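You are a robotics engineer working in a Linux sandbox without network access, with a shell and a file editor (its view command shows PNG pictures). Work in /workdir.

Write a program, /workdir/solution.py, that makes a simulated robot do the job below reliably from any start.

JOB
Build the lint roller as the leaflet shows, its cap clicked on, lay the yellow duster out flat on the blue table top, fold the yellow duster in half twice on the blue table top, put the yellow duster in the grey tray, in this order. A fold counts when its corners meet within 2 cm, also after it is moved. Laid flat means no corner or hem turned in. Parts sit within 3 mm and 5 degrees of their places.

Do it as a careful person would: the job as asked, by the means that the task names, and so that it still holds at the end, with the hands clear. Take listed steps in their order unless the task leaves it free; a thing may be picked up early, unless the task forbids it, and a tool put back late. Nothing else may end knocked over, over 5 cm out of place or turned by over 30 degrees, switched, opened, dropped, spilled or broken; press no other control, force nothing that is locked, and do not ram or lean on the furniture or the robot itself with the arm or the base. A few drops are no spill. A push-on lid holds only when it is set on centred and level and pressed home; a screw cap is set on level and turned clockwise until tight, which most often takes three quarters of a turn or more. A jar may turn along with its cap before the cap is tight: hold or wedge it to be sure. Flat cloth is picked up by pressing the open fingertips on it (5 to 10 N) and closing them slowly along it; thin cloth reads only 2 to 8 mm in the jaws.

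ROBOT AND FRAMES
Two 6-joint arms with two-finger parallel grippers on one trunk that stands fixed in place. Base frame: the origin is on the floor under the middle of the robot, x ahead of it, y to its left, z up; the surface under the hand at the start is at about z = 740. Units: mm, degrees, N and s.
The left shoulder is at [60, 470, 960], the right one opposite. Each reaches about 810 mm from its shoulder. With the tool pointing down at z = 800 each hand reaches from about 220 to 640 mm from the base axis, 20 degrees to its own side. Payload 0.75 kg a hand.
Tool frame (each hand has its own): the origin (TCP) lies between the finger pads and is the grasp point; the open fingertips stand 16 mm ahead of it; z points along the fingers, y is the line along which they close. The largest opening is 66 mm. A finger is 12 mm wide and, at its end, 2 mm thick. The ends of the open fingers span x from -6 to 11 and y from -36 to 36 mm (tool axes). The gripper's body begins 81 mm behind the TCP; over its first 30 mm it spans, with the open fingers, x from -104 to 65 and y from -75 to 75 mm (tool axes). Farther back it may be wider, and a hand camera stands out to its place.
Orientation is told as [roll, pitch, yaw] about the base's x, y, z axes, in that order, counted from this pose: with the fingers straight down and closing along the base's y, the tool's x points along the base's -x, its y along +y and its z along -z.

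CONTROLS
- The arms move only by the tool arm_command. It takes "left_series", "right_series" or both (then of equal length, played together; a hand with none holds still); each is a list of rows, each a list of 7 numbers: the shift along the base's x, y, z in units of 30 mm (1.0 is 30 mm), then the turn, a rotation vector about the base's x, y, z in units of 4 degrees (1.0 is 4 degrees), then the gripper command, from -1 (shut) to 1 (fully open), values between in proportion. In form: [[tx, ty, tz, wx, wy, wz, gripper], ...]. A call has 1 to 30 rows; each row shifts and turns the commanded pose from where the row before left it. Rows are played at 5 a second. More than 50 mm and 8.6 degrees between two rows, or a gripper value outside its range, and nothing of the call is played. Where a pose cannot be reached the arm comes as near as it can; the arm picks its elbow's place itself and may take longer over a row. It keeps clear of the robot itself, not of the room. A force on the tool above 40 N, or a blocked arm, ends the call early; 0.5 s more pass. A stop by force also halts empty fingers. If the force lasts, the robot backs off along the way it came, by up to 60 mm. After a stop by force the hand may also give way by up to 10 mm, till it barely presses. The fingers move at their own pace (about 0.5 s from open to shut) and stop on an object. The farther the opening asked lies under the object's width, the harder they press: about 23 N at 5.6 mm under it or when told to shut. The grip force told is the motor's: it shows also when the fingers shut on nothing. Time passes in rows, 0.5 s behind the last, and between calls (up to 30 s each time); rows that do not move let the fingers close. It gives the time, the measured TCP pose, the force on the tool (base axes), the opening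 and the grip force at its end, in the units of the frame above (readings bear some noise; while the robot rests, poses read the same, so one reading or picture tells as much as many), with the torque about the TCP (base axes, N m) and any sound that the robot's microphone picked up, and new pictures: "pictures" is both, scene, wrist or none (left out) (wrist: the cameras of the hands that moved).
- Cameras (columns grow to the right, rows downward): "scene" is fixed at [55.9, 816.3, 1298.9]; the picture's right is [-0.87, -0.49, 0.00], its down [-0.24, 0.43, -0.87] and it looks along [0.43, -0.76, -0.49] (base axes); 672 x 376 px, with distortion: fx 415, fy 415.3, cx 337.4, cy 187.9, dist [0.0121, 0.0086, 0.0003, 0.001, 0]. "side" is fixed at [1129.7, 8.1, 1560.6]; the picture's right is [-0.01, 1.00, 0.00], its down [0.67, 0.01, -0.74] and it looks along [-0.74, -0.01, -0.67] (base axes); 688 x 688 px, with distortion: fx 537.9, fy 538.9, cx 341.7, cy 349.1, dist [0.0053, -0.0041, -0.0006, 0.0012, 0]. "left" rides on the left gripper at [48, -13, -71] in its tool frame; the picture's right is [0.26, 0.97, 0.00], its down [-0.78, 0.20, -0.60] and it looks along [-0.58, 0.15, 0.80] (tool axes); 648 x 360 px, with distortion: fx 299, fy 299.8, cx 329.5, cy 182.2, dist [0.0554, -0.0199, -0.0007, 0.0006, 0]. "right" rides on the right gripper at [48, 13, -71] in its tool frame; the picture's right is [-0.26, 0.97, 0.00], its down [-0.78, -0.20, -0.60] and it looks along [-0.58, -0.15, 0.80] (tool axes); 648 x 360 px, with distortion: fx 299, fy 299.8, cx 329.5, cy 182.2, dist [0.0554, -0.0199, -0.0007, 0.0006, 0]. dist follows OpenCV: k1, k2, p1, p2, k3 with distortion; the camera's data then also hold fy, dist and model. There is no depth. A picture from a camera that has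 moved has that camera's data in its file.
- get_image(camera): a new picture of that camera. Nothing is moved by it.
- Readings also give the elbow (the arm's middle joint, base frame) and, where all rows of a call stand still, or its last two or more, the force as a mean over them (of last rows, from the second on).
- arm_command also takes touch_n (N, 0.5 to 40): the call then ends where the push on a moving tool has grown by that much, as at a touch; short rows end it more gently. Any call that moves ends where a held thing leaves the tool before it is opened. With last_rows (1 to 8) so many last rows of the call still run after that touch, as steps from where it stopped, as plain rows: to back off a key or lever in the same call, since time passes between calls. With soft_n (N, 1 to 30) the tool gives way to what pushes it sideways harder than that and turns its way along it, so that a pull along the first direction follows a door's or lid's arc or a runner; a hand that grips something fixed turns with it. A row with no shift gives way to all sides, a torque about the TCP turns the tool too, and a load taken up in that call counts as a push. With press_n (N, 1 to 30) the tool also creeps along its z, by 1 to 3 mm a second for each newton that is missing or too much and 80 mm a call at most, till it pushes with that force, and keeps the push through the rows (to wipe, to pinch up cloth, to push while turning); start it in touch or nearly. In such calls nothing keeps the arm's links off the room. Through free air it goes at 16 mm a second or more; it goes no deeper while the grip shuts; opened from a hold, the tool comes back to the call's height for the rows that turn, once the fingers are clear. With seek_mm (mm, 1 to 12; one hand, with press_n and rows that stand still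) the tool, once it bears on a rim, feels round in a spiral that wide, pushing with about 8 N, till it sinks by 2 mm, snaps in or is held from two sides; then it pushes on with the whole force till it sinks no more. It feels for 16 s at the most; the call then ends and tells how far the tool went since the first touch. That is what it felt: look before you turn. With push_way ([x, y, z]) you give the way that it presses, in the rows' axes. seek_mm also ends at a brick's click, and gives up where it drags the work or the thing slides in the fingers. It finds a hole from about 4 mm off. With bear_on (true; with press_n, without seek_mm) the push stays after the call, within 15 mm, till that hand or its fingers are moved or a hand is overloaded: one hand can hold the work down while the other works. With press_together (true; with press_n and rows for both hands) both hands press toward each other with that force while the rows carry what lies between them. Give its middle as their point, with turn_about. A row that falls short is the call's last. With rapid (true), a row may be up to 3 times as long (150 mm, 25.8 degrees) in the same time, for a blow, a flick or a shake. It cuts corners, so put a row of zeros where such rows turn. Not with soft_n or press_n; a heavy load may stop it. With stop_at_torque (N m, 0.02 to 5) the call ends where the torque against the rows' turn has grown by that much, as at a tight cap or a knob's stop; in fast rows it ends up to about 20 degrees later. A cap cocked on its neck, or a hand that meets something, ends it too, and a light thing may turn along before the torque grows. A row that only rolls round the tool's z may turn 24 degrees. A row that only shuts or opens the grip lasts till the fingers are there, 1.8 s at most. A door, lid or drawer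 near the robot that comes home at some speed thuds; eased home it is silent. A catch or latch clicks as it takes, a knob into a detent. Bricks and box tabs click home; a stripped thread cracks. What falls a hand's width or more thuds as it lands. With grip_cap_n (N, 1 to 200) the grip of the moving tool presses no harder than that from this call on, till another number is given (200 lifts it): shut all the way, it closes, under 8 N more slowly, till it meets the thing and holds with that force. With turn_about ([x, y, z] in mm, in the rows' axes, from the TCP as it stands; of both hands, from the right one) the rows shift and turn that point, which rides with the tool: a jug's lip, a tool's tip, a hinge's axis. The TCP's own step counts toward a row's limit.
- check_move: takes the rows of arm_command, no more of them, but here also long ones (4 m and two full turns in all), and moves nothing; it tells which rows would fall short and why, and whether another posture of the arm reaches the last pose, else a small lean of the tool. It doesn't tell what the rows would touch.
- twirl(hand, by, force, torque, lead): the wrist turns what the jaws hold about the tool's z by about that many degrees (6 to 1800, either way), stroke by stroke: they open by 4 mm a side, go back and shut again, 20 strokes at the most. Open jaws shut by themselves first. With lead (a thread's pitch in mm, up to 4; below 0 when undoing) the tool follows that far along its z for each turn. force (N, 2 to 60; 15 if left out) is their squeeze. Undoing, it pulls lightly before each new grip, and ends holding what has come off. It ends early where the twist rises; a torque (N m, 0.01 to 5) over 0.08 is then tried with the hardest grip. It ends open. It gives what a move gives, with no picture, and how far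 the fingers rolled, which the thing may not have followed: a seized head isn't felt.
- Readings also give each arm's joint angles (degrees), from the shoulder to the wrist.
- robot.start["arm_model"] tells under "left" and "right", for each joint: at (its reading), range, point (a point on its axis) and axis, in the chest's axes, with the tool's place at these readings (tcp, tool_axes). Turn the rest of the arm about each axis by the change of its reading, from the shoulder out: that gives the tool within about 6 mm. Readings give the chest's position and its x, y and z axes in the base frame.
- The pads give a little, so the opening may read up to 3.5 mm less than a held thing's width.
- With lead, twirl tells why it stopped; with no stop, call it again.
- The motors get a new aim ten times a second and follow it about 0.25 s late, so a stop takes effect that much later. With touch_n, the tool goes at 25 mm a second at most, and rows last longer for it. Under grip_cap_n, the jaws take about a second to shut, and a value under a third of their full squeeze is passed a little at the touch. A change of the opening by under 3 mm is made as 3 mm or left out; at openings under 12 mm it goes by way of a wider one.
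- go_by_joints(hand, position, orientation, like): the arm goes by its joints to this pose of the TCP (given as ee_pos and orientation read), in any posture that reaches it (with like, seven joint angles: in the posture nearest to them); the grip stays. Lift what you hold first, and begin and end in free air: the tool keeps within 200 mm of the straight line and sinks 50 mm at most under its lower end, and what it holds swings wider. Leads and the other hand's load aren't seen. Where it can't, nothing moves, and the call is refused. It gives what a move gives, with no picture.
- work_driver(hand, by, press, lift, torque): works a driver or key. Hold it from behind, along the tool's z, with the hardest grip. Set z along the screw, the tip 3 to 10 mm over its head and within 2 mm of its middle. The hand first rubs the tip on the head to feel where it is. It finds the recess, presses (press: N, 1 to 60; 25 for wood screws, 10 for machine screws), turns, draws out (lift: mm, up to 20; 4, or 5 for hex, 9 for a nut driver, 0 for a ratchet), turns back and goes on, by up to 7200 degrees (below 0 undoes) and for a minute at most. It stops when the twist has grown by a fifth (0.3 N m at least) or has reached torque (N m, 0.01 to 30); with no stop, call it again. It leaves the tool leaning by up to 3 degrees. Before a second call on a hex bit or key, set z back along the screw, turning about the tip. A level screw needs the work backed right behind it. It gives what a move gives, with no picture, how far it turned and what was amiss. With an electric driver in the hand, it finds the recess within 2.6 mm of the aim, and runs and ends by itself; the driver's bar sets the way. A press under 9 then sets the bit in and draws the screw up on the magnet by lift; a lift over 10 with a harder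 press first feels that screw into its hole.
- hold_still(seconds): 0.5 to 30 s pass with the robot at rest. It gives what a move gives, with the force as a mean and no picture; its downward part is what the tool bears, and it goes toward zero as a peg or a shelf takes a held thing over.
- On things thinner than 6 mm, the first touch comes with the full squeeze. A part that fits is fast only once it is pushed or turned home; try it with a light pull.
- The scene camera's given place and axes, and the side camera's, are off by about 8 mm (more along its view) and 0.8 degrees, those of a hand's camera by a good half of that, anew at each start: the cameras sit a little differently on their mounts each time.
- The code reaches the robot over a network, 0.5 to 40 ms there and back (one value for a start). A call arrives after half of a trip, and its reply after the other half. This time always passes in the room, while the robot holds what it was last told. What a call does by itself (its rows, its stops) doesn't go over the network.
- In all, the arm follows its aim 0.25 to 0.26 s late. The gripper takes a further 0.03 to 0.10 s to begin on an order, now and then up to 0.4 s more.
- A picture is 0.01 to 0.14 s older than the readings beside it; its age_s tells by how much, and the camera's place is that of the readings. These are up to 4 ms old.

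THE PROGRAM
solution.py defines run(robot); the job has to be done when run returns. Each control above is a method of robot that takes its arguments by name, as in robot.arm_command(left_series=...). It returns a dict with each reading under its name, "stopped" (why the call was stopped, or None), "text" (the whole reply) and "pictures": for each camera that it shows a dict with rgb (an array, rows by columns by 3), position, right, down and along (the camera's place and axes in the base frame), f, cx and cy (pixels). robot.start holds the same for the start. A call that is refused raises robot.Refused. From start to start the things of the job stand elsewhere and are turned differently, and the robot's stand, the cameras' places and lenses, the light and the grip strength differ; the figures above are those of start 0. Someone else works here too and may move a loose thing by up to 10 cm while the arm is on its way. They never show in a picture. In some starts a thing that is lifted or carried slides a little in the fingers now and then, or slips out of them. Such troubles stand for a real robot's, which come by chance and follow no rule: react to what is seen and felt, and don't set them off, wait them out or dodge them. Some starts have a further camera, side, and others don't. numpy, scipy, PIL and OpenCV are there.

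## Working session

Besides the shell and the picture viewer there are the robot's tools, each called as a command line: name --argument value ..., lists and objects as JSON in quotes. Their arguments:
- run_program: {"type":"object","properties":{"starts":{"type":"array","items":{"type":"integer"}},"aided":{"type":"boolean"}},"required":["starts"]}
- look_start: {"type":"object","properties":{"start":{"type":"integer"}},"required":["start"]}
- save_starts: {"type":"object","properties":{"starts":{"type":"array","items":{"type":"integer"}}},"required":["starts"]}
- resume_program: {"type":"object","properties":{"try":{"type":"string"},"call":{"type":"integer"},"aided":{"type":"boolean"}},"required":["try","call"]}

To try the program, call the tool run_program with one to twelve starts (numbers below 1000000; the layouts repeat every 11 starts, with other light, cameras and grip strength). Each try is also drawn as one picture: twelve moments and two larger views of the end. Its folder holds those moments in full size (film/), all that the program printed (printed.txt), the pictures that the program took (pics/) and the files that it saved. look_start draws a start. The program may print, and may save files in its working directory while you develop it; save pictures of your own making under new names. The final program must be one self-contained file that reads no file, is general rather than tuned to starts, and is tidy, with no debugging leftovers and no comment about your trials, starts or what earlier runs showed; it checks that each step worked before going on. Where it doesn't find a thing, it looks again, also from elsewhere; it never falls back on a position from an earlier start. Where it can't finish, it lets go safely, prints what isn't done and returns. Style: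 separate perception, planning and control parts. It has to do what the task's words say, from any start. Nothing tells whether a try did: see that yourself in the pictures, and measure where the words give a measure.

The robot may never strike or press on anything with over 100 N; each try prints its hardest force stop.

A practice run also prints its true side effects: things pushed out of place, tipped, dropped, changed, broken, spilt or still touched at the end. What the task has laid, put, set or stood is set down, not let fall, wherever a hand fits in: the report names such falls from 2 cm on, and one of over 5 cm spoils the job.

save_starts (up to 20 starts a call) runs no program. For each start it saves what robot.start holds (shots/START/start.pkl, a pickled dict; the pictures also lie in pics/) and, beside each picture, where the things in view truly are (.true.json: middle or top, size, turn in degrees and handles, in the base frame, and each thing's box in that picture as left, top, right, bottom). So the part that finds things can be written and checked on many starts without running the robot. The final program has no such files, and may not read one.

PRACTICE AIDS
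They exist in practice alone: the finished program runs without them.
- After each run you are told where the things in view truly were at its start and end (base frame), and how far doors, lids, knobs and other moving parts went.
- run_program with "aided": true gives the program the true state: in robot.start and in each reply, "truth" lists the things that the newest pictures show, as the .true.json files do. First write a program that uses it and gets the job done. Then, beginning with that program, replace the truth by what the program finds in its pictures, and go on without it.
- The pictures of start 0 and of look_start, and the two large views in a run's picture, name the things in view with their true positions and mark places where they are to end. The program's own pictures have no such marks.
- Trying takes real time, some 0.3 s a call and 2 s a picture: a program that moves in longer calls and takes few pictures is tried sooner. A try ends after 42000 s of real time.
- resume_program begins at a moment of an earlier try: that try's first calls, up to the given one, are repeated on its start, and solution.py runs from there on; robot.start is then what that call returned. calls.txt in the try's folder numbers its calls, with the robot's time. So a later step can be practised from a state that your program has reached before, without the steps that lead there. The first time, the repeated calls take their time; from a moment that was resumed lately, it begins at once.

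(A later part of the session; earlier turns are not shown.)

```bash
cd /workdir && cat src/h_roller.py; cat dev/x_all.py; cat dev/cl.py
```

```text
# ======================================================================================
# The job: the lint roller
# ======================================================================================

BUILDER, WATCHER = "left", "right"


def find_again(rig, names):
    """Look round until each of the loose parts is seen at its known place or found elsewhere."""
    bodies, views, missing = rig.scene.bodies, [], set(names)
    for pose in PART_VIEWS[BUILDER][4:] + PART_VIEWS[BUILDER][:4] + SECOND_VIEWS:
        views += tour(rig, BUILDER, [pose])
        missing -= {name for name in missing if name in bodies and still_there(bodies, views[-1], name)}
        for name in sorted(missing) if len(views) >= 3 else ():
            pairs = find_parts(views, name, *PARTS_AREA)
            if len(pairs) >= 2:
                old=bodies.get(name) #D
                bodies[name] = Body(name, upright(np.median([face_centre(fit.body) for _, fit in pairs], 0)))
                missing.remove(name)
                note('found',name,bodies[name].pose.p,len(pairs),old and old.pose.p) #D
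        if not missing:
            return
    raise Failure("can't find the " + " and the ".join(sorted(missing)) + " standing on the table")


def reach_for(rig, name):
    """Bring the open fingers before a part, as seen from there. Returns the pose that holds it."""
    scene = rig.scene
    for _ in range(5):
        rating, grasp = plan_grasp(scene, rig.arms[BUILDER], scene.bodies[name])
        note('grasp',name,round(rating),round(heading(grasp.R[:,2])),rig.arms[BUILDER].joints(grasp)) #D
        if rating < -3:
            raise Failure(f"there is no room to take the {name}")
        rig.travel(BUILDER, backed_off(grasp), opening=OPEN)
        body = sight(scene.bodies, rig.look(BUILDER), name)
        if body is None:
            find_again(rig, [name])
            continue
        moved = body.pose.p - scene.bodies[name].pose.p
        scene.bodies[name] = body
        if norm(moved) < 7:
            return grasp.shifted(moved)
    raise Failure(f"the {name} doesn't stay in view")


def pick(rig, name, grasp):
    """Move the open fingers forward round an upright part and close them. Returns whether they hold it."""
    hold = HOLDS[name]
    for left in (45, 25, 12, 5, 0):
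        rig.move(BUILDER, backed_off(grasp, left), pace=15, rest=0)
    rig.settle(BUILDER, grasp, 1.5, 4)
    rig.grip([BUILDER], min(hold.width + 12, OPEN), 1, grip_cap_n=hold.squeeze)
    rig.grip([BUILDER], hold.width - 8, 5, gradually=True)
    rig.grip([BUILDER], SHUT)
    note('width',rig.width(BUILDER),rig.reply['left_finger_force'],rig.pose(BUILDER).p-grasp.p) #D
    if abs(rig.width(BUILDER) - hold.width) > 5:
        let_go(rig)
        return False
    tool = rig.pose(BUILDER)
    in_hand = tool.inverse() @ Pose(rig.scene.bodies.pop(name).pose.p, rot([0, 0, heading(tool.R[:, 1]) - 90]))
    rig.held[BUILDER] = Body(name, in_hand.shifted([0, -in_hand.to_world(hold.height * UP)[1], 0]))
    return True


def let_go(rig):
    rig.grip([BUILDER], min(rig.width(BUILDER) + 18, OPEN), 3, gradually=True, grip_cap_n=200)
    rig.held[BUILDER] = None
    rig.move(BUILDER, backed_off(rig.pose(BUILDER)), pace=15, opening=OPEN)


def check_stand(scene, view, trust, carried=()):
    """Bring the handle's pose up to date; it has a little play in its holder."""
    handle = Body("handle", scene.bodies["stand"].pose)
    spread = trust * np.array([1, 1, 0.6, 0.15, 0.15, 1])
    fit = fit_body(view, handle, spread, 6, [*others_than(scene.bodies, "stand"), *carried], pivot=150)
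    note('stand',round(fit.quality,2),len(fit.match.points),LAST[:5]) #D
    if fit.quality > 0.6 and len(fit.match.points) >= 40:
        shift = fit.body.pose.to_world(200 * UP) - handle.pose.to_world(200 * UP)
        for name, body in scene.bodies.items():
            if norm((body.pose.p - handle.pose.p)[:2]) < 10:
                scene.bodies[name] = Body(name, body.pose.shifted(shift))


class Fitting:
    """Lowers the held part along the stand's axis onto its seat, while the other hand's camera watches."""

    # Where to aim, along and across the fingers, when the part doesn't go in at once.
    AIMS = [(0, 0), (0, 0), (0, 1.5), (0, -1.5), (1.5, 0), (-1.5, 0), (0, 3), (0, -3), (0, 0)]

    def __init__(self, rig):
        self.rig, self.scene = rig, rig.scene
        self.name = rig.held[BUILDER].name
        self.seat, self.hold = SEATS[self.name], HOLDS[self.name]
        _, self.azimuth = plan_placing(self.scene, rig.arms[BUILDER], rig.held[BUILDER])
        self.origin = self.part().pose
        self.level = rot([0, 0, self.azimuth])
        self.aim = np.zeros(3)
        self.lag = 0.0
        self.trace=[]; note('placing',round(_),round(self.azimuth)) #D

    def holds(self):
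        return self.rig.held[BUILDER] is not None and abs(self.rig.width(BUILDER) - self.hold.width) < 6

    def part(self):
        if not self.holds():
            raise Setback(f"the {self.name} has slipped out of the fingers")
        return Body(self.name, self.rig.pose(BUILDER) @ self.rig.held[BUILDER].pose)

    def foot(self):
        """Where the part's foot is on the stand: along the fingers, across them and up."""
        return (self.part().pose.p - self.scene.bodies["stand"].pose.p) @ self.level

    def goal(self, height, tilt=0.0):
        place = on_stand(self.scene, height).shifted(self.level @ self.aim)
        return carrying(self.rig.held[BUILDER], Pose(place.p, rot(tilt * self.level[:, 1])), self.azimuth)

    def note_part(self, pose):
        self.rig.held[BUILDER] = Body(self.name, self.rig.pose(BUILDER).inverse() @ pose)

    def look_along(self, trust):
        """See the part and the stand by the hand's own camera, which tells best what lies across the fingers."""
        view = self.rig.look(BUILDER)
        fit = fit_held(view, self.part(), (0.4, 1.5, 0.6, 2, 1, 1), others_than(self.scene.bodies))
        note('along',round(fit.quality,2),self.part().pose.step_to(fit.body.pose),self.rig.width(BUILDER)) #D
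        if fit.quality > 0.5:
            self.note_part(fit.body.pose)
        if trust:
            check_stand(self.scene, view, trust, [self.part()])

    def look_across(self, held=True):
        """See by the other hand's camera how the part stands to its guide. Returns the part's foot, or None."""
        view, bodies = self.rig.look(WATCHER), self.scene.bodies
        view.mask_fingers(self.rig.pose(BUILDER), self.rig.width(BUILDER))
        part = self.part() if held else bodies[self.name]
        others = {name: body for name, body in bodies.items() if name != "stand"} | {self.name: part}
        handle = Body("handle", bodies["stand"].pose)
        for guide, spread, reach in ((handle, 4, 12), (handle, 1.5, 4), (others.get(self.seat.guide), 1, 4)):
            if guide is not None:
                top = height_of(guide.name)
                fit = fit_body(view, guide, spread * np.array([1, 1, 0.6, 0.2, 0.2, 1]), reach,
                               others_than(others, guide.name), pivot=top - 30)
                note('  guide',guide.name,round(fit.quality,2),len(fit.match.points),LAST[:5]) #D
                if fit.quality > 0.55:
                    view.camera = view.camera.shifted(guide.pose.to_world(top * UP) - fit.body.pose.to_world(top * UP))
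        fit = fit_held(view, part, (2, 0.3, 2, 0.3, 2, 1), others_than(others, self.name), height_of(self.name) > 50)
        note('across',round(fit.quality,2),len(fit.match.points),part.pose.step_to(fit.body.pose)) #D
        if fit.quality < 0.7 or len(fit.match.points) < 20:
            return None
        if held:
            self.note_part(fit.body.pose)
        return (fit.body.pose.p - handle.pose.p) @ self.level

    def step(self, down, gain):
        """Go down a little, and take back a share of the error to the side."""
        before = self.foot()
        x, y, _ = before - self.aim
        self.rig.shift(BUILDER, self.level @ [-gain * x, -gain * y, -down], pace=6, rest=0)
        self.lag = max(0.0, self.lag + down - 1.1 * (before - self.foot())[2])
        self.trace.append(self.foot()) #D

    def descend(self, height, stride, patience):
        """Go down to a height. Returns False where the command gets ahead of the part by patience."""
        while self.foot()[2] > height:
            if self.lag > patience:
                return False
            self.step(np.clip(self.foot()[2] - height - 4, 2, stride), 0.3)
        return True

    def ease(self, rise=0.0):
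        self.rig.shift(BUILDER, max(self.lag + rise, 0) * UP, pace=8, rest=0)
        self.lag = 0.0

    def arrive(self):
        """Come to the stand by way of a place from which it shows beside the part."""
        self.rig.shift(BUILDER, 25 * UP, pace=8, rest=0)
        aside = 0 if self.name in ("ring", "cap") else 70
        lookouts = [self.goal(self.seat.clear + HOVER).shifted(self.level @ [-100, y, 0]) for y in (aside, -aside)]
        self.rig.travel(BUILDER, max(lookouts, key=lambda pose: min(self.rig.arms[BUILDER].leeway(pose), 0)))
        self.look_along(1.5)
        self.rig.move(BUILDER, self.goal(self.seat.clear + HOVER + 8), pace=20)
        self.rig.travel(WATCHER, plan_watching(self.scene, self.rig.arms[WATCHER], self.azimuth))

    def sink_to(self, height):
        """Come down to a height in free air, and close in on the aim."""
        for _ in range(14):
            gap = self.foot()[2] - height
            if gap < 1 and norm((self.foot() - self.aim)[:2]) < 0.6:
                break
            self.step(np.clip(0.5 * gap, 0, 5), 0.7)
        self.lag = 0.0

    def line_up(self):
        """Look at the part above the stand from both sides, then bring it just over its guide."""
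        for height in (HOVER + 8, HOVER):
            self.rig.move(BUILDER, self.goal(self.seat.clear + height), pace=8, rest=0)
        self.look_along(0.8)
        self.look_across()
        for height in (HOVER - 5, HOVER - 10):
            self.rig.move(BUILDER, self.goal(self.seat.clear + height, self.seat.tilt), pace=8, rest=0)
        self.sink_to(self.seat.entry + 10)
        self.look_across()
        self.sink_to(self.seat.entry + (1.2 if self.seat.tilt else 3))

    def hook(self):
        """Draw a tilted sleeve's low rim against its guide, and set the sleeve upright about that rim."""
        self.aim[0] -= 5.5
        self.sink_to(self.seat.entry + 1.2)
        for share in (0.75, 0.5, 0.25, 0):
            self.rig.move(BUILDER, self.goal(self.seat.entry - 3 + 4 * share, share * self.seat.tilt), rest=0)
            self.trace.append(self.foot()) #D

    def enter(self):
        """Bring the part onto its guide."""
        for along, across in self.AIMS:
            self.aim = np.array([along + (3.5 if self.seat.tilt else 0), across, 0.0])
            self.line_up()
            note('lined',*self.trace); self.trace=[] #D
            if self.seat.tilt:
                self.hook()
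            ok=self.descend(self.seat.entry - (6 if self.seat.guide == "handle" else 12), 2, 9); note('ENTER',self.name,ok,*self.trace); self.trace=[] #D
            if self.descend(self.seat.entry - (6 if self.seat.guide == "handle" else 12), 2, 9):
                self.aim = np.zeros(3)
                self.look_along(0)
                self.look_across()
                if self.foot()[2] < self.seat.entry - 3 and norm(self.foot()[:2]) < 5:
                    return
            self.ease(4)
            self.rig.shift(BUILDER, (self.seat.clear + HOVER - self.foot()[2]) * UP, pace=8)
        raise Setback(f"the {self.name} doesn't go onto the handle")

    def click(self):
        """Press the cap down until it is heard to click."""
        self.rig.heard.clear()
        while self.lag < 55 and self.rig.force(BUILDER)[2] < 33:
            self.step(3, 0.7)
            if any(word in sound for sound in self.rig.heard for word in ("snap", "click")):
                return True
        return False

    def push_home(self):
        """Bring the part from its guide's top to its seat."""
        for _ in range(6):
            if self.name != "cap":
                self.descend(self.seat.home - 4, 12, 7)
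            clicked = self.name == "cap" and self.click()
            note('pushed',clicked,round(self.lag),*self.trace[::2],self.foot()); self.trace=[] #D
            self.ease(-4)
            if clicked:
                return
            self.look_along(0)
            self.look_across()
            if self.name != "cap" and self.foot()[2] < self.seat.home + 2.5:
                return
            self.rig.move(BUILDER, self.goal(self.foot()[2] + 4), pace=4)
        raise Setback(f"the {self.name} doesn't go home")

    def leave(self):
        """Let go, and look whether the part is on the stand. Returns its height over its seat, or None."""
        let_go(self.rig)
        seated = Body(self.name, Pose(self.scene.bodies["stand"].pose.p + self.seat.home * UP, self.level))
        self.scene.bodies[self.name] = seated
        check_stand(self.scene, self.rig.look(BUILDER), 1.5)
        foot = self.look_across(held=False)
        note('SEATED',self.name,foot,self.seat.home) #D
        return None if foot is None else foot[2] - self.seat.home

    def take_again(self, gap):
        """Take hold of the part, which has stayed a gap above its seat, and bring it home."""
        body = self.scene.bodies[self.name] = Body(self.name, self.scene.bodies[self.name].pose.shifted(gap * UP))
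        if pick(self.rig, self.name, holding(body, self.azimuth, self.hold.leans[0])):
            self.push_home()

    def put_back(self):
        """Draw the part off the stand and set it down where it stood."""
        rig = self.rig
        rig.shift(BUILDER, max(self.seat.clear + HOVER - self.foot()[2], 0) * UP, pace=8)
        rig.travel(WATCHER, PARKED[WATCHER])
        goal = carrying(rig.held[BUILDER], self.origin, heading(self.origin.R[:, 0]))
        rig.travel(BUILDER, goal.shifted(40 * UP))
        for rise in (20, 8, 3, 0, -1):
            rig.move(BUILDER, goal.shifted(rise * UP), pace=5, rest=0)
        let_go(rig)
        self.scene.bodies[self.name] = Body(self.name, upright(self.origin.p))

    def run(self):
        """Returns whether the part is on its seat; in any case the hand has let go of it."""
        try:
            self.arrive()
            self.enter()
            self.push_home()
            gap = self.leave()
            if gap is not None and gap > 3:
                self.take_again(gap)
                self.leave()
            return True
        except Setback as setback:
            print(f"Trying again: {setback}.")
        if self.holds():
            self.put_back()
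            return False
        gap = self.leave()
        if gap is None:
            del self.scene.bodies[self.name]
        elif gap > 2:
            self.take_again(gap)
            self.leave()
        return gap is not None


def build_roller(rig):
    for index, name in enumerate(PARTS):
        for attempt in range(4):
            if index or attempt or not all(part in rig.scene.bodies for part in PARTS):
                find_again(rig, PARTS[index:])
            seated = pick(rig, name, reach_for(rig, name)) and Fitting(rig).run()
            rig.travel(WATCHER, PARKED[WATCHER])
            if seated:
                break
        else:
            raise Failure(f"the {name} can't be put on the handle")
        checkpoint(rig,name); print({n:(t['centre'],t['tilt']) for n,t in SPY[0].truth.items() if n in ('stand',name)}) #D
    park(rig)
def main(rig,spy):
    try:
        for done in do_job(rig): note('DONE',done)
    except Failure: traceback.print_exc(limit=-2,file=sys.stdout)
    clear_hands(rig)


def duster(rig,cam='side',tag=''):
    rig.robot.get_image(camera='side' if 'side' in rig.robot.start['pictures'] else 'scene'); t=SPY[0].truth.get('duster')
    if t is None: note(tag); return np.zeros((4,3))
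    note(tag,[[int(x) for x in c] for c in t['own_corners']],'open',t['lies_open'],'top',t['top_z'],{k:v for k,v in t.items() if k not in('name','centre','corners','top_z','own_corners','lies_open')} or '')
    return np.array(t['own_corners'])
def START(): return int(os.getcwd().split('start')[-1])
def show(sil,tag,marks=(),corners=True):
    im=np.zeros((*sil.mask.shape,3),np.float32); w=np.zeros(sil.mask.shape,np.float32)
    for v in sil.views:
        px=v.project(sil.grid); ray=unit(sil.grid-v.camera.p); k=v.sample(v.free.astype(np.float32),px)*ray[...,2]**2
        better=k>w; im[better]=v.sample(v.smooth,px)[better]; w=np.maximum(w,k)
    s=2 if sil.pitch>=1 else 1
    im=cv2.resize((255*(im/255)**0.8).astype(np.uint8),None,fx=s,fy=s,interpolation=cv2.INTER_CUBIC); f=lambda p:tuple(int(round(u)) for u in ((np.asarray(p)[:2]-sil.low)/sil.pitch+.5)[::-1]*s)
    for p,k in zip(sil.rim[::3],sil.sure[::3]): im[f(p)[::-1][0]%im.shape[0],f(p)[::-1][1]%im.shape[1]]=(0,0,255) if k else (255,0,255)
    for p in marks: cv2.circle(im,f(p),3,(255,0,0),-1)
    if corners and 'duster' in SPY[0].truth:
        for p in SPY[0].truth['duster']['own_corners']: cv2.circle(im,f(p),5,(0,255,0),1)
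    if sil.pitch>1.5 and sil.area>0:
        c=f(sil.centre()); im=cv2.getRectSubPix(im,(520,520),c)
    cv2.imwrite(f'sil_{SPY[0].n:03d}_{tag}.png',im[::-1,::-1,::-1])
def RUN(): return int(os.getcwd().split('/')[-1].split('_')[0])
def own(rig):
    rig.robot.get_image(camera='side'); return np.array(SPY[0].truth['duster']['own_corners'])[:,:2]
LIMIT=4800
def budget():
    if time.time()-SPY[0].t0>LIMIT: raise Failure('dev time limit')
def gaps(rig,tag):
    c=duster(rig,tag=tag); note('GAPS',np.sort(norm(c[:,None,:2]-c[None,:,:2])[np.triu_indices(4,1)]).round(),'rel',(c-c.mean(0)).round().astype(int).tolist()); return c
def closeup(rig,tag):
    c=gaps(rig,tag); mid=np.array(SPY[0].truth['duster']['centre'][:2]) if 'duster' in SPY[0].truth else None
    if c[0,0]>0:
        for g in [c] if tag!='=FOLD1' else [c[np.argsort(c[:,1])[k:k+2]] for k in (2,0)]:
            p=g[g[:,2].argmin(),:2]; gaze(rig,'right',[p+40*unit(mid-p)-20*toward(15)],230,15)
        note('closeup')
def paired(s,span):
    if s.azimuths!=s.BY_HEM: return
    s.both((-5,355,span),(5,340,span),(280,282,span),(340,235,span),(350,190,span)); duster(s.rig,tag='dragged'); s.rig.robot.get_image(camera='scene')
    s.both((250,300,span),(150,390,span))
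```

```bash
cd /workdir && cat dev/story.py dev/tagpics.py dev/seq.py; python3 dev/seq.py '122_*'
```

```text
import sys,glob,re,os; sys.path.insert(0,'/workdir/dev')
from v import *
ims=[];lab=[]
for pat in sys.argv[1].split(','):
  for d in sorted(glob.glob('/workdir/runs/'+pat)):
    ev=[]
    for l in open(d+'/out.txt',errors='replace'):
        if m:=re.match(r'\[(\d+)\].* (toward|away|laid|taut \d+)',l): ev.append((int(m[1]),m[2]))
    fs=sorted((int(f.split('sil_')[1].split('_')[0]),f) for f in glob.glob(d+'/sil_*_over.png'))
    t=''
    for n,e in ev:
        if e.startswith('taut'): t=e[5:]; continue
        if not re.search(sys.argv[2],e): continue
        f=[f for k,f in fs if k>n][:1]
        if f: ims.append(cv2.imread(f[0])[...,::-1]); lab.append(f'{d[-2:]}:{n} {e[0]}{t}')
sl=eval('np.s_['+(sys.argv[4] if len(sys.argv)>4 else ':')+']'); c=int(sys.argv[3]); w=1620//c
print(len(ims)); mont(ims[sl],cols=c,labels=lab[sl],size=(w,w))
import sys,glob,re; sys.path.insert(0,'/workdir/dev')
from v import *
# usage: runglob tagregex cols [lo hi per run] [cams]
pat,key,cols=sys.argv[1],sys.argv[2],int(sys.argv[3]); sl=eval('np.s_['+(sys.argv[4] if len(sys.argv)>4 else ':')+']'); cams=(sys.argv[5] if len(sys.argv)>5 else 'left,right').split(',')
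ims=[];lab=[]
for d in sorted(glob.glob(f'/workdir/runs/{pat}')):
    log=logof(d.split('/')[-1]); got=[]
    for k in cams:
        got+=[(log[i]['n'],c,p) for i,c,p in pics(log,k) if re.search(key,log[i]['tag'])]
    for n,c,p in sorted(got,key=lambda g:g[0])[sl]:
        im=np.asarray(p['rgb']); im=(255*(im[::-1,::-1]/255.)**0.7).astype(np.uint8) if c in('left','right') else im[150:450,80:620] if c=='side' else im
        ims.append(im); lab.append(f'{d.split("start")[1]}:{n}{c[0]}')
if len(sys.argv)>6: x0,y0,x1,y1=eval(sys.argv[6]); ims=[i[y0:y1,x0:x1] for i in ims]; w=1620//cols; mont(ims,cols=cols,labels=lab,size=(w,w*(y1-y0)//(x1-x0))); sys.exit()
w=1620//cols; mont(ims,cols=cols,labels=lab,size=(w,w*5//9)); print(lab)
import sys,glob,re
for d in sorted(glob.glob('/workdir/runs/'+sys.argv[1])):
    out=[]
    for l in open(d+'/out.txt',errors='replace'):
        t=re.search(r' t=(\d+) rt=(\d+)',l)
        if m:=re.search(r' hem \[.* (\d+)\s*$',l): out.append('H'+m[1])
        elif m:=re.search(r' taut (\d+)',l): out.append('t'+m[1])
        elif m:=re.search(r'FLAT\? sides \[([^]]*)\] cut ([\d.]+) stray ([\d.]+)',l): out.append('F(%s|%.0f|%.0f)'%(' '.join('%.0f'%float(x) for x in m[1].split()),float(m[2]),float(m[3])))
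        elif m:=re.search(r'=FLAP (.).* seen (\w+)',l): out.append(m[1]+m[2].replace('None','-'))
        elif m:=re.search(r'=RED (.).* miss (\S+)',l): out.append('m'+m[1]+m[2].replace('None','?'))
        elif m:=re.search(r'(=FOLD\d|=END)',l): out.append(f'\n    {m[1][:6]}@{t[1]}/{t[2]}' if t else m[1]); want=1
        elif m:=re.search(r'=(SWEPT|IRON)',l): out.append('='+m[1][0])
        elif m:=re.search(r'scooped (\S+)',l): out.append('=w'+m[1])
        elif (m:=re.search(r'GAPS \[([^]]*)\]',l)) and out and ('=' in out[-1] or 'RECT' in out[-1]): out.append('G'+','.join(x.rstrip('.') for x in m[1].split() if float(x)<100)[-5:])
        elif 'anew' in l or 'Failure' in l or 'Error' in l: out.append('<'+l.strip().replace('Spreading the duster anew: ','')+'>\n   ')
        if t: last=t[0]
    print(d.split('/')[-1],' '.join(out).rstrip(),'|',last)
122_start100 t372 t269 H347 r30 l33 F(350 354 350 351|6|4) r32 l33 ml-0.6 mr0.0 =S G3,19 =I G3,13 =I G3,11 =I G4,11 
    =FOLD1@905/2589 G4,11 r25 l21 ml-8.6 mr-0.5 ml-4.9 mr2.8 =S G19,26 =I G17,20 =I G17,20 =I G16,18 
    =FOLD2@1167/3749 G16,18 =w3.6 G25,33 =S G39,50 =I G37,49 =I G35,50 <the duster doesn't lie as it should.>
    t349 t261 <if time.time()-SPY[0].t0>LIMIT: raise Failure('dev time limit')>
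    <<run_path>.Failure: dev time limit> |  t=1472 rt=5031
122_start101 t370 t296 H347 r27 l30 F(318 360 323 349|9|5) H348 t337 H344 r23 l26 F(355 357 346 356|6|6) r24 l25 ml17.7 mr-0.7 ml-3.6 mr1.8 =S G1,14 =I G2,10 =I G3,9 =I G3,9 
    =FOLD1@1162/3168 G3,9 r26 l25 ml1.9 mr1.0 =S G23,27 =I G11,12 =I G11,13 =I G12,14 
    =FOLD2@1402/4099 G12,14 =w3.9 G13,15 =S G18,21 =I G21,22 =I G21,22 
    =END@1527/4572 G21,22 |  t=1530 rt=4575
122_start102 t344 t245 H244 <the duster's hem doesn't lie open.>
    t370 t249 H283 <the duster's hem doesn't lie open.>
    t370 t253 H292 <the duster's hem doesn't lie open.>
    t370 t253 H305 <the duster's hem doesn't lie open.>
    t318 t370 <if time.time()-SPY[0].t0>LIMIT: raise Failure('dev time limit')>
    <<run_path>.Failure: dev time limit> |  t=1500 rt=4833
122_start103 t373 t268 H338 r29 l29 F(319 357 322 343|14|8) H344 t330 H347 r27 l21 F(351 357 325 342|8|5) H338 t325 H348 r30 l30 F(352 358 340 349|5|7) H348 t329 H349 r26 l30 F(354 353 339 351|10|9) H342 t333 H354 r30 l29 F(322 354 328 354|8|19) H348 t339 H351 r23 l30 F(343 355 328 352|11|14) H340 t333 <if time.time()-SPY[0].t0>LIMIT: raise Failure('dev time limit')>
    <<run_path>.Failure: dev time limit> |  t=1715 rt=5235
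122_start104 t348 t194 H246 <the duster's hem doesn't lie open.>
    t334 t232 H312 <the duster's hem doesn't lie open.>
    t219 t215 H298 <the duster's hem doesn't lie open.>
    t370 t291 H253 <the duster's hem doesn't lie open.>
    t271 t311 <if time.time()-SPY[0].t0>LIMIT: raise Failure('dev time limit')>
    <<run_path>.Failure: dev time limit> |  t=1393 rt=4860
122_start105 t375 t269 H333 t321 H345 r26 l- F(350 353 350 348|12|12) H354 <a tip of the duster can't be pinched.>
    t360 t299 H274 <the duster's hem doesn't lie open.>
    t371 t251 H281 <the duster's hem doesn't lie open.>
    t363 t248 <if time.time()-SPY[0].t0>LIMIT: raise Failure('dev time limit')>
    <<run_path>.Failure: dev time limit> |  t=1494 rt=4831
122_start106 t333 t292 H316 t331 H283 <the duster's hem doesn't lie open.>
    t344 t267 H276 <the duster's hem doesn't lie open.>
    t331 t229 H260 <the duster's hem doesn't lie open.>
    t376 t304 H335 t315 H348 r29 l30 F(347 357 352 352|10|6) r32 l31 ml-9.9 mr3.0 ml5.4 mr0.8 ml1.7 mr15.8 ml-2.0 mr? =S G10,27 =I G2,19 =I G4,18 =I G5,22 
    =FOLD1@1732/5753 G5,22 r- l12 ml12.3 mr1.3 ml-1.6 mr-5.7 =S G17,21 =I G19,20 =I G20,20 =I G20,21 
    =FOLD2@1996/6609 G20,21 =w4.0 G11,15 =S G12,14 =I G14,15 =I G13,14 
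    =END@2120/7032 G13,14 |  t=2122 rt=7034
122_start107 t369 t270 H350 r31 l30 F(334 358 357 351|19|12) H356 t334 H353 r29 l27 F(358 357 350 353|6|4) r28 l29 ml-1.1 mr-3.9 =S G7,13 =I G6,6 =I G6,6 =I G6,7 
    =FOLD1@1074/3137 G6,7 r38 l33 ml-2.1 mr-7.9 ml-0.5 mr-2.1 =S G14,19 =I G,9,15 =I G10,15 =I G10,14 
    =FOLD2@1336/4200 G10,14 =w3.2 G33,39 =S G23,28 =I G25,32 =I G26,33 <the duster doesn't lie as it should.>
    t176 t238 <if time.time()-SPY[0].t0>LIMIT: raise Failure('dev time limit')>
    <<run_path>.Failure: dev time limit> |  t=1653 rt=5562
122_start108 t351 t291 H255 <the duster's hem doesn't lie open.>
    t357 t224 H292 <the duster's hem doesn't lie open.>
    t369 t286 H348 r29 l30 F(325 345 331 360|8|8) H348 t338 H345 r23 l38 F(347 359 348 348|10|6) r28 l28 ml-2.3 mr-0.5 =S G4,9 =I G4,9 =I G4,6 =I G4,6 
    =FOLD1@1616/4857 G4,6 r32 l31 ml-4.4 mr-2.4 =S G23,27 =I G,9,14 =I G,8,12 =I G,8,12 
    =FOLD2@1855/5642 G,8,12 =w4.3 G5,6,6 =S G21,21 =I G21,22 =I G23,23 
    =END@1982/6069 G23,23 |  t=1984 rt=6072
122_start109 <raise Failure("can't find the " + " and the ".join(sorted(missing)) + " standing on the table")>
    <<run_path>.Failure: can't find the cover standing on the table> |  t=416 rt=614
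122_start110 t369 t306 H276 <the duster's hem doesn't lie open.>
    t364 t225 H288 <the duster's hem doesn't lie open.>
    t372 t219 H262 <the duster's hem doesn't lie open.>
    t370 t263 H313 <the duster's hem doesn't lie open.>
    t344 t286 <if time.time()-SPY[0].t0>LIMIT: raise Failure('dev time limit')>
    <<run_path>.Failure: dev time limit> |  t=1446 rt=5056
122_start111 <raise Failure("can't find the " + " and the ".join(sorted(missing)) + " standing on the table")>
    <<run_path>.Failure: can't find the roll standing on the table> |  t=298 rt=449
```

```bash
cd /workdir && cat src/e_planning.py | sed -n 1,541p
```

```text
# ======================================================================================
# Planning: room to move, routes and grasps
# ======================================================================================

def box_points(*spans, pitch=9.0):
    """Points on the faces of a box."""
    axes = [np.linspace(a, b, int(np.ceil((b - a) / pitch)) + 1) for a, b in spans]
    points = np.stack(np.meshgrid(*axes), -1).reshape(-1, 3)
    return points[np.any((points == points.min(0)) | (points == points.max(0)), 1)]


GRIPPER_POINTS = np.vstack([box_points(*spans) for spans in GRIPPER_BOXES])


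def finger_points(opening):
    rings = [np.stack([block, (block + block[[2, 3, 0, 1, 6, 7, 4, 5]]) / 2]) for block in finger_blocks(opening)]
    return np.vstack([np.linspace(ring[:, :4], ring[:, 4:], 6).reshape(-1, 3) for ring in rings])


def housing_points(arm):
    """The gripper without its fingers, in the tool frame."""
    return np.vstack([GRIPPER_POINTS, box_points((43, 66), (-11, 11), (-95, -73)) + [0, 13 * arm.side, 0]])


def body_points(body):
    return body.pose.to_world([at_height(radius * toward(angle), z)
                               for radius, bottom, top, _ in SHAPES[body.name].prisms
                               for z in np.linspace(bottom, top, int((top - bottom) / 10) + 2)
                               for angle in range(0, 360, 20)])


def distance_to(body, points):
    local = body.pose.to_local(points)
    from_axis, distances = norm(local[:, :2]), []
    for radius, bottom, top, _ in SHAPES[body.name].prisms:
        gaps = np.column_stack([from_axis - radius, np.maximum(bottom - local[:, 2], local[:, 2] - top)])
        distances.append(norm(np.maximum(gaps, 0)) + np.minimum(gaps.max(1), 0))
    return np.min(distances, 0)


class Scene:
    """What is known to stand on the table, and where the arms are."""

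    def __init__(self):
        self.bodies = {}
        self.leaflet = self.tray = self.front = None
        self.arms = {}

    def blocks(self):
        """The corners of convex blocks round the standing parts and the leaflet."""
        blocks = [body_points(body) for body in self.bodies.values()]
        if self.leaflet is not None:
            depth, width, height = LEAFLET_SIZE
            blocks.append(self.leaflet.to_world(np.vstack([
                np.linspace([x, -width / 2, z], [x, width / 2, z], 12) for x, z in ((0, 0), (depth, 0), (depth, height))])))
        return blocks

    def distance(self, points, skip=()):
        """How far each point is from the nearest obstacle other than the table."""
        x, _, z = points.T
        distances = [np.maximum.reduce([x - 177, z - 835, 780 - z])]
        distances += [distance_to(body, points) for name, body in self.bodies.items() if name not in skip]
        if self.leaflet is not None:
            x, y, z = self.leaflet.to_local(points).T
            cos, sin = toward(LEAFLET_LEAN)
            distances.append(np.maximum.reduce([z * sin - x * cos, x - LEAFLET_SIZE[0],
                                                np.abs(y) - LEAFLET_SIZE[1] / 2, z - LEAFLET_SIZE[2]]))
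        if self.tray is not None and "tray" not in skip:
            x, y, z = self.tray.to_local(points).T
            distances.append(np.maximum(np.maximum(np.abs(x), np.abs(y)) - TRAY_SIZE / 2, z))
        return np.min(distances, 0)

    def in_tray(self, points, margin):
        """Whether all points lie within the tray's outline, and by a margin."""
        local = self.tray.to_local([at_height(point, TRAY_RIM) for point in points])
        return np.abs(local).max() < TRAY_SIZE / 2 - margin

    def room(self, arm, pose, points, skip=()):
        """The least room around the arm at a pose; points are the hand's, in the tool frame."""
        elbow, wrist, _ = arm.links(arm.joints(pose))
        points, forearm = pose.to_world(points), np.linspace(elbow, wrist, 12)
        rooms = [self.distance(points, skip).min(), points[:, 2].min() - TABLE_Z + 20,
                 self.distance(forearm, skip).min() - 40]
        for hand, capsules in self.arms.items():
            for a, b, radius in capsules if hand != arm.hand else ():
                rooms += [distance_to_segment(points[::4], a, b).min() - radius,
                          distance_to_segment(forearm, a, b).min() - radius - 45]
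        return min(rooms)


def hand_points(arm, opening, held=None):
    """Points all over the hand and the body that it holds, in the tool frame."""
    return np.vstack([housing_points(arm), finger_points(opening)] + ([body_points(held)] if held else []))


def straight(start, goal, pace=38.0, turn=6.2):
    """The poses along the straight way to a goal, one for each row."""
    step = start.step_to(goal)
    count = int(np.ceil(max(norm(step[:3]) / pace, norm(step[3:]) / turn, 1e-3)))
    return [between(start, goal, share) for share in np.arange(1, count + 1) / count]


def by_joints(arm, start, goal, pace=40.0):
    """The poses along an even turn of all joints to a goal, one for each row."""
    first, last = arm.joints(start), arm.joints(goal)
    fine = [arm.pose(q) for q in np.linspace(first, last, 9)]
    steps = np.array([a.step_to(b) for a, b in zip(fine, fine[1:])])
    count = int(np.ceil(8 * max(norm(steps[:, :3]).max() / pace, norm(steps[:, 3:]).max() / 6.2, 1e-3)))
    return [arm.pose(q) for q in np.linspace(first, last, count + 1)[1:]]


def raised(arm, pose, z, pull):
    """A pose above the given one and by a pull nearer to the robot, at the height z or as near to it as the arm gets."""
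    for height in np.arange(z, pose.p[2], -15.0):
        higher = Pose(at_height(pose.p[:2] - [np.clip(pose.p[0] - 280, 0, pull), 0], height), pose.R)
        if arm.leeway(higher) > min(6, arm.leeway(pose)):
            return higher
    return pose


def plan_route(scene, arm, start, goal, points, pace=40.0):
    """The lowest way between two poses that keeps clear of things, or else the clearest one."""
    wanted = min(30, *(scene.room(arm, pose, points) - 3 for pose in (start, goal)))
    best = -np.inf, None
    for z, pull in [(z, 0) for z in (0, 860, 920, 980, 1030, 1080, 1130)] + [(1030, 90), (1130, 160)]:
        first, last = raised(arm, start, z, pull), raised(arm, goal, z, pull)
        middle = by_joints(arm, first, last, pace)
        path = (straight(start, first, pace) if first is not start else []) + middle
        path += straight(last, goal, pace) if last is not goal else []
        checked = [start] + path
        checked += [between(a, b, 0.5) for a, b in zip(checked, path)]
        room = min(scene.room(arm, pose, points) for pose in checked)
        room = min(room - wanted, *(scene.room(arm, pose, points) - 25 for pose in middle[2:-2]), np.inf)
        if room >= 0:
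            return path
        best = max(best, (room, path), key=lambda pair: pair[0])
    return best[1]


# How a part is held: the tool's point that its axis runs through, that point's height on the
# part, the part's width there, the most that the fingers may press, and the leans to choose from.
Hold = namedtuple("Hold", "point height width squeeze leans")
HOLDS = {
    "ring": Hold((4, 0, 11), 7.5, 32.0, 200, (36, 42, 48)),
    "drum": Hold((2, 0, 4), 36.0, 35.5, 200, (30, 36, 44, 24)),
    "roll": Hold((2, 0, 4), 36.0, 47.0, 6, (33, 38, 45)),
    "cap": Hold((4, 0, 11), 12.0, 21.0, 200, (28, 36, 44, 20)),
    "cover": Hold((2, 0, 6), 40.0, 54.4, 12, (38, 44, 50)),
}
# The heights on the stand at which a part's foot clears everything, meets its guide and is seated,
# what guides it, and the tilt at which a sleeve is hooked over that guide.
Seat = namedtuple("Seat", "clear entry home guide tilt")
SEATS = {
    "ring": Seat(213.4, 213.4, 101.2, "handle", 0),
    "drum": Seat(213.4, 213.4, 113.2, "handle", 0),
    "roll": Seat(213.4, 201.2, 101.2, "drum", 12),
    "cap": Seat(213.4, 213.4, 201.8, "handle", 0),
    "cover": Seat(220.0, 204.5, 101.2, "roll", 0),
}
BACK_OFF = 75.0
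HOVER = 25.0


def holding(body, azimuth, lean):
    """The tool's pose that holds an upright part."""
    hold, axes = HOLDS[body.name], tool_axes(azimuth, lean)
    return Pose(body.pose.p + hold.height * UP - axes @ hold.point, axes)


def carrying(held, place, azimuth):
    """The tool's pose that brings a held body to a place, with the fingers toward the azimuth."""
    axes = TOOL_DOWN @ turn_between(held.pose.R[:, 2], -UP)
    axes = turn_between(UP, place.R[:, 2]) @ rot([0, 0, azimuth + 90 - heading(axes[:, 1])]) @ axes
    return Pose(place.p - axes @ held.pose.p, axes)


def backed_off(pose, by=BACK_OFF):
    return pose.shifted(-by * pose.R[:, 2])


def on_stand(scene, height):
    return scene.bodies["stand"].pose.nudged([0, 0, height, 0, 0, 0])


def rate(scene, arm, poses, touched):
    """How well a row of poses suits the open hand, apart from the things it works on; below zero it doesn't."""
    leeway = min(arm.leeway(pose) for pose in poses)
    if leeway < 0:
        return leeway - 100
    points = hand_points(arm, OPEN)
    room = min(scene.room(arm, pose, points, touched) for pose in poses) - 4
    if room < 0:
        return room
    return 18 + min(room, 16) + 0.3 * min(leeway, 15) - 0.1 * abs(arm.joints(poses[0])[5])


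def plan_placing(scene, arm, held):
    """The rating of the best azimuth at which to lower a held part onto the stand, and that azimuth."""
    seat, options = SEATS[held.name], []
    built = ("stand", *PARTS[:PARTS.index(held.name)])
    for azimuth in range(-70, 31, 10):
        first, last = (carrying(held, on_stand(scene, height), azimuth) for height in (seat.clear + HOVER, seat.home))
        rating = rate(scene, arm, [last, backed_off(last), between(first, last, 0.5), first], built)
        options.append((rating - 0.1 * abs(azimuth + 15) * (rating > 0), azimuth))
    return max(options)


def plan_watching(scene, arm, azimuth):
    """A pose from which the other hand's camera sees across a hand that works at the stand toward the azimuth."""
    options, points = [], hand_points(arm, OPEN)
    for across, distance, lean in product(azimuth + np.arange(60, 121, 10), range(170, 330, 30), (45, 35)):
        place = scene.bodies["stand"].pose.p[:2] - distance * toward(across)
        pose = Pose(at_height(place, 980 + 0.02 * distance * (45 - lean)), tool_axes(across, lean))
        lack = min(arm.leeway(pose) - 4, 0) + min(scene.room(arm, pose, points) - 30, 0)
        options.append((10 * lack - abs(across - azimuth - 90) - 0.3 * distance, pose))
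    return max(options, key=lambda option: option[0])[1]


def plan_grasp(scene, arm, body):
    """The rating of the best pose in which to take a standing part to the stand, and that pose."""
    options, leans = [], HOLDS[body.name].leans
    for lean in leans:
        placing, _ = plan_placing(scene, arm, Body(body.name, holding(body, 0, lean).inverse() @ body.pose))
        for azimuth in np.arange(-136, 137, 8) + arm.outward(body.pose.p):
            grasp = holding(body, azimuth, lean)
            poses = [grasp, backed_off(grasp, BACK_OFF / 2), backed_off(grasp), grasp.shifted(70 * UP),
                     grasp.shifted(140 * UP)]
            rating = rate(scene, arm, poses, [body.name]) + 5 * min(placing, 0)
            options.append((rating - 0.3 * abs(lean - leans[0]) * (rating > 0), grasp))
    return max(options, key=lambda option: option[0])


# ======================================================================================
# Planning: looking at, pinching and leading the duster
# ======================================================================================

# The fingers hide most of a hand camera's picture; its clear band lies this far ahead of the tool's z.
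BAND = 17
PINCH_OPENING = 44.0
LEANS = (0, 6, -6, 12, -12, 18, -18, 24, -24, 28, 32, 36, 40, 45)
SIDES = {"left": 1, "right": -1}


def plan_gaze(scene, arm, target, distance, azimuth):
    """A pose whose camera has a point of the table in its clear band, from as straight above as it can."""
    options, points = [], hand_points(arm, OPEN)
    for slant, turn in product(range(0, 61, 5), (0, -25, 25, -50, 50)):
        axes = tool_axes(azimuth + turn, slant - BAND)
        camera = at_height(target, TABLE_Z) - distance * tool_axes(azimuth + turn, slant)[:, 2]
        options.append((slant + 0.6 * abs(turn), Pose(camera - axes @ arm.mount.p, axes)))
    for _, pose in sorted(options, key=lambda option: option[0]):
        if arm.at_ease(pose) and arm.leeway(pose) > 3 and scene.room(arm, pose, points) > 25:
            return pose
    return None


def suits(scene, arm, pose):
    """Whether the hand can come down to a pose on the table with its fingers open for a pinch."""
    skip = ["tray"] if scene.in_tray([pose.to_world(TIPS)], 50) else []
    poses = pose, pose.shifted(40 * UP)
    return (all(arm.at_ease(pose) and arm.leeway(pose) > 3 for pose in poses)
            and all(scene.room(arm, pose, hand_points(arm, PINCH_OPENING), skip) > 6 for pose in poses))


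def plan_stance(scene, arm, place, azimuth, leans=LEANS):
    """The tool's pose with the first of the leans at which both fingertips can stand at a place, or None."""
    poses = (tips_at(at_height(place, TABLE_Z), tool_axes(azimuth, lean)) for lean in leans)
    return next((pose for pose in poses if suits(scene, arm, pose)), None)


def lean_of(pose):
    return np.degrees(np.arccos(np.clip(-pose.R[2, 2], -1, 1)))


def plan_pinch(scene, arm, silhouette, tip, azimuths):
    """The tool's pose that pinches the cloth as near to a tip of it as there is room for, or None.

    Both fingertips are to stand on the cloth; where it is narrow, they may stand astride of it.
    """
    offsets = np.moveaxis(np.mgrid[-70:71:2.0, -70:71:2.0], 0, -1).reshape(-1, 2)
    costs = []
    for azimuth in azimuths:
        feet = np.array([x * toward(azimuth) + y * (PINCH_OPENING / 2 + 1) * toward(azimuth + 90)
                         for y in (0, -1, 1) for x in (-4, 4)])
        depths = silhouette.inside(tip + offsets[:, None] + feet)
        margin, astride = depths.min(1), np.where(depths[:, :2].min(1) > 5, 50, np.inf)
        costs.append(norm(offsets) + np.where(margin < 2, astride, 4 * np.maximum(6 - margin, 0)))
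    turns = np.abs(np.subtract.outer(azimuths, azimuths))
    costs = np.array(costs) + 0.03 * np.abs(azimuths - np.mean(azimuths))[:, None]
    best_cost, best = np.inf, None
    for _ in range(150):
        turn, spot = np.unravel_index(costs.argmin(), costs.shape)
        if costs[turn, spot] >= best_cost:
            break
        pose = plan_stance(scene, arm, tip + offsets[spot], azimuths[turn])
        if pose is not None and costs[turn, spot] + 0.25 * lean_of(pose) < best_cost:
            best_cost, best = costs[turn, spot] + 0.25 * lean_of(pose), pose
        costs[np.ix_(turns[turn] < 15, norm(offsets - offsets[spot]) < 5)] = np.inf
    return best


def within_reach(arm, point, axes):
    """The tool's pose with its tips at a point, tipped outward from the axes no more than the reach asks."""
    side = at_height(toward(arm.outward(point) - 90), 0)
    low, high = 0.0, 85 - lean_of(Pose(point, axes))
    if arm.at_ease(tips_at(point, axes)):
        return tips_at(point, axes)
    for _ in range(9):
        tilt = (low + high) / 2
        low, high = (low, tilt) if arm.at_ease(tips_at(point, rot(tilt * side) @ axes)) else (tilt, high)
    return tips_at(point, rot(high * side) @ axes)


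def given_room(scene, arm, stop, way):
    """A stop of the shut fingers, moved along a way by as little as keeps the hand clear of the things on the table."""
    scene, points = copy(scene), hand_points(arm, 4)
    scene.arms = {}
    return max((stop.shifted(by * way) for by in range(0, 61, 10)),
               key=lambda moved: min(scene.room(arm, within_reach(arm, *moved), points), 18) - 0.05 * norm(moved.p - stop.p))


def plan_lead(arms, starts, stops, pace):
    """Paths on which the hands' tips go in step from stop to stop; a stop is a pose of the tips."""
    fine = {hand: [starts[hand]] for hand in stops}
    lasts = {hand: Pose(starts[hand].to_world(TIPS), starts[hand].R) for hand in stops}
    for goals in zip(*stops.values()):
        goals = dict(zip(stops, goals))
        count = max(len(straight(lasts[hand], goals[hand], 4, 1)) for hand in stops)
        for hand, share in product(stops, np.arange(1, count + 1) / count):
            fine[hand].append(within_reach(arms[hand], *between(lasts[hand], goals[hand], share)))
        lasts = goals
    steps = np.array([[a.step_to(b) for a, b in zip(path, path[1:])] for path in fine.values()])
    rows = np.r_[0, np.cumsum(np.maximum(norm(steps[..., :3]) / pace, norm(steps[..., 3:]) / 5.5).max(0))]
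    picked = np.interp(np.linspace(0, rows[-1], int(rows[-1]) + 2)[1:], rows, np.arange(len(rows)))
    return {hand: [between(path[int(k)], path[int(np.ceil(k))], k % 1) for k in picked] for hand, path in fine.items()}


# The free square of the table: the x of its near side and the y of its middle.
Ground = namedtuple("Ground", "near middle")
# From this x on, an upright hand that lays a hem down stays clear of the robot's base.
EASY_NEAR = 240


def plan_ground(scene):
    """The square beside the tray that leaves the most room to the tray, the other things and the table's edge."""
    first = scene.tray.p[1] + (TRAY_SIZE + CLOTH_SIZE) / 2
    square = box_points((0, CLOTH_SIZE), (-CLOTH_SIZE / 2, CLOTH_SIZE / 2), (CLOTH_Z, CLOTH_Z))

    def crowding(ground):
        others = scene.distance(square + [*ground, 0], ["tray"]).min()
        return ((40 - ground.middle + first) ** 2 + 2 * max(35 - others, 0) ** 2 + max(EASY_NEAR - ground.near, 0) ** 2
                + 4 * max(scene.front + 25 - ground.near, 0) ** 2)

    return min((Ground(near, first + gap) for near in range(206, 281, 2) for gap in range(14, 39, 2)), key=crowding)


class Line(namedtuple("Line", "centre angle span")):
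    """A level line between the hands: its middle, its heading from the right hand to the left, and its length."""

    def end(self, hand):
        return self.centre + SIDES[hand] * self.span / 2 * toward(self.angle)

    def shifted(self, by):
        return self._replace(centre=self.centre + by)

    def inward(self, hand):
        return self.angle + 90 * (1 + SIDES[hand])

    def azimuth(self, hand):
        """On a long line the hands face each other; on a short one they stand back to back."""
        return self.inward(hand) + 180 * (self.span < CLOTH_SIZE / 2)

    def lean(self, hand):
        """The lean at which a hand keeps clear of the other."""
        return 0 if self.span > CLOTH_SIZE / 2 else {"left": -10, "right": -8}[hand]

    def stops(self, way, steps):
        """For both hands, a stop for each step: a shift along the way and a height over the table."""
        return {hand: [Pose(at_height(self.end(hand) + shift * way, TABLE_Z + height),
                            tool_axes(self.azimuth(hand), self.lean(hand))) for shift, height in steps] for hand in HANDS}


def leans_apart(span):
    """The leans that keep two hands apart that face each other over a span."""
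    return [lean for lean in LEANS if toward(lean) @ [115, -112] < span / 2 - 32] or LEANS[-1:]


def line_through(ends):
    left, right = (ends[hand][:2] for hand in HANDS)
    return Line((left + right) / 2, heading(left - right), norm(left - right))


# The thickness of the cloth under a pressing fingertip.
LAYER = 0.95
# The duster is carried by a flap along an edge: its width for one layer, for two and for four.
FLAPS = {1: 28.0, 2: 35.0, 4: 44.0}
EDGE_OPENINGS = {1: 44.0, 2: 48.0, 4: 58.0}
# How far from the corners the hands take an edge of the open duster and the end of the strip, whose fold is on the right.
MARGINS = {1: {"left": 13, "right": 18}, 2: {"left": 30, "right": 24}}
# The least x of an edge that a hand can take; a nearer one is first drawn ahead from so far within the duster.
NEAREST_EDGE = 278.0
DRAW_DEPTH = 120.0
# Before they carry the near edge over, the hands draw it back to this x. The higher they hold it, the nearer the far edge comes.
DRAW_BACK = 185.0
FAR_EDGES = {110: 480, 150: 448, 190: 410}
# The outer layer falls behind in the second fold, so the first leaves it this much ahead at the end that is carried.
STAGGER = 4.0
# A flap is swept down at this height over the table.
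SWEEP_HEIGHT = 11.0


def ease_of(scene, arms, stops, apart=True):
    """How well both hands get through their stops: the least of their room and leeway, and their arms' distance."""
    worst = np.inf
    for places in zip(*stops.values()):
        poses = {hand: within_reach(arms[hand], *place) for hand, place in zip(stops, places)}
        scene.arms = {hand: arms[hand].capsules(pose) for hand, pose in poses.items() if apart}
        for (hand, pose), place in zip(poses.items(), places):
            arm, tipped = arms[hand], norm(rotvec(pose.R @ place.R.T))
            worst = min(worst, scene.room(arm, pose, hand_points(arm, 10)[::3]) - 8, 2 * arm.leeway(pose) - 6, 60 - tipped)
    return worst


def step_tilt(layers, inward, opening):
    """The turn that lets the inner fingertip stand on some layers of cloth while the outer one is on the table."""
    return rot(np.degrees(np.arcsin(LAYER * layers / max(opening, 10 + 2 * layers))) * at_height(toward(heading(inward) - 90), 0))


def edge_stance(edge, inward, layers, azimuth, lean):
    """The tool's pose with one fingertip a flap's width within an edge of the duster and the other on the table outside."""
    return tips_at(at_height(edge + (FLAPS[layers] - EDGE_OPENINGS[layers] / 2) * inward, TABLE_Z),
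                   step_tilt(layers / 2, inward, EDGE_OPENINGS[layers]) @ tool_axes(azimuth, lean))


def scooping(start, inward, layers):
    """The poses on which the outer fingertip slides along the table, as the fingers shut evenly, up to the inner one."""
    first = EDGE_OPENINGS[layers]
    axes = step_tilt(layers, inward, first).T @ start.R
    return [tips_at(start.to_world(TIPS) + at_height((first - opening) * 0.58 * inward, 0), step_tilt(layers, inward, opening) @ axes)
            for opening in np.linspace(first, 0, int(first / 2.3))[1:]]


def end_of(corners, way):
    """The two corners of a rectangle that lie farthest along a way, by the hand on whose side they lie."""
    return dict(zip(HANDS, sorted(corners[np.argsort(corners @ way)[2:]], key=lambda corner: -corner[1])))


def grip_line(ends, margins):
    """The line between the points at which the hands take an edge with given ends."""
    along = toward(line_through(ends).angle)
    return line_through({hand: ends[hand] - side * margins[hand] * along for hand, side in SIDES.items()})


def plan_edge_grip(scene, arm, edge, inward, layers, azimuth, lean=0):
    """The pose, as near as can be to a given lean, in which a hand can take a point of the duster's edge; or None."""
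    scene = copy(scene)
    scene.arms = {}
    poses = (edge_stance(edge, inward, layers, azimuth, lean + more) for more in LEANS)
    return next((pose for pose in poses if suits(scene, arm, pose)), None)


def too_near_by(line):
    return max(NEAREST_EDGE - min(line.end(hand)[0] for hand in HANDS), 0)


def landing_line(ends, flaps, margins, span):
    """Where to set down a carried edge so that its corners come to lie on the ends of the far edge."""
    way = toward(line_through(ends).angle - 90)
    line = line_through({hand: ends[hand] - flaps[hand] * way for hand in HANDS})
    # Where the right end is a fold, only the corners on the left have to meet.
    spare = np.clip(line.span - span - sum(margins.values()), 0, 12)
    inset = margins["left"] + (spare / 2 + STAGGER if span > CLOTH_SIZE / 2 else 0)
    return Line(line.end("left") - (inset + span / 2) * toward(line.angle), line.angle, span)


def plan_draw_back(scene, arms, line, way):
    """The least height at which to draw a held edge back so that it can be laid on the far edge, and the ease of that."""
    scene, options = copy(scene), []
    scene.arms = {}
    for height, far in FAR_EDGES.items():
        steps = [((x - line.centre[0]) / way[0], z) for x, z in ((DRAW_BACK, height), (far - 35, 11), (far + 10, 11))]
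        options.append((height, min(ease_of(scene, arms, line.stops(way, steps), False), 0)))
    return max(options, key=lambda option: option[1])


def can_fold_strip(scene, arms, centre, way):
    """Whether a strip that lies along a way, give or take a little, can be taken at its near end and carried over."""
    scene, across = copy(scene), toward(heading(way) + 90)
    scene.arms = {}
    for miss in product((-7, 7), repeat=2):
        ends = {hand: centre + miss - CLOTH_SIZE / 2 * way + side * CLOTH_SIZE / 4 * across for hand, side in SIDES.items()}
        line = grip_line(ends, MARGINS[2])
        line = line.shifted(too_near_by(line) * way)
        if not all(suits(scene, arms[hand], edge_stance(line.end(hand), way, 2, line.azimuth(hand), 0)) for hand in HANDS):
            return False
    return plan_draw_back(scene, arms, line, way)[1] > -8


def pinwheel(start, goal, grips):
    """The stops on which two fingertips turn the strip from one line to another, each at a corner that leads."""
    lines = [Line(*(a + share * (b - a) for a, b in zip(start, goal))) for share in np.linspace(0, 1, 10)]
    return {hand: [Pose(at_height(line.centre + side * (grips[0] * toward(line.angle) + grips[1] * toward(line.angle + 90)),
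                                  TABLE_Z + 3), tool_axes(line.angle - 180, 0)) for line in lines]
            for hand, side in SIDES.items()}


def plan_turn(scene, arms, strip):
    """Where to turn the strip so that it can be folded again, and the hands' stops on the way there; or None."""
    scene, options = copy(scene), []
    for angle, x, y in product(range(168, 193, 6), range(390, 470, 10), range(-115, -10, 10)):
        goal = Line(np.array([x, y]), angle, CLOTH_SIZE)
        cloth = goal.centre + np.array([CLOTH_SIZE / 2 * (a * toward(angle) + b * toward(angle + 90))
                                        for a in (-1, 0, 1) for b in np.linspace(-0.5, 0.5, 7)])
        gap = min(scene.distance(np.insert(cloth, 2, CLOTH_Z, 1)).min(), cloth[:, 0].min() - scene.front + 30)
        options.append((max(20 - gap, 0) ** 2 + norm(goal.centre - [415, -55]) + 2 * abs(angle - 180), goal))
    best = -np.inf, None
    for _, goal in sorted(options, key=lambda option: option[0])[:20]:
        if can_fold_strip(scene, arms, goal.centre, toward(goal.angle + 180)):
            for grips in ((115, 65), (100, 60)):
                stops = pinwheel(strip, goal, grips)
                best = max(best, (ease_of(scene, arms, stops), (goal.centre, stops)), key=lambda pair: pair[0])
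                LAST[0]=max(best[0],-999) #D
                if best[0] > 0:
                    return best[1]
    return best[1]


# Towed by its corners, the folded duster turns about a point this far behind the fingers.
TOW_LENGTH = 144.0


def towing(first, first_heading, last, last_heading):
    """The stops on which a hand swings the folded duster round, draws it over the tray's wall and swings it into place."""
    start, goal = first - TOW_LENGTH * toward(first_heading), last - TOW_LENGTH * toward(last_heading)
    course = heading(goal - start)
    steps = np.vstack([np.linspace([*start, first_heading, 15], [*start, course, 48], 7), [*(start + goal) / 2, course, 48],
                       np.linspace([*goal, course, 42], [*goal, last_heading, 20], 4)])
    return [Pose(at_height([x, y] + TOW_LENGTH * toward(angle), TABLE_Z + height), tool_axes(angle + 90, 0))
            for x, y, angle, height in steps]
```

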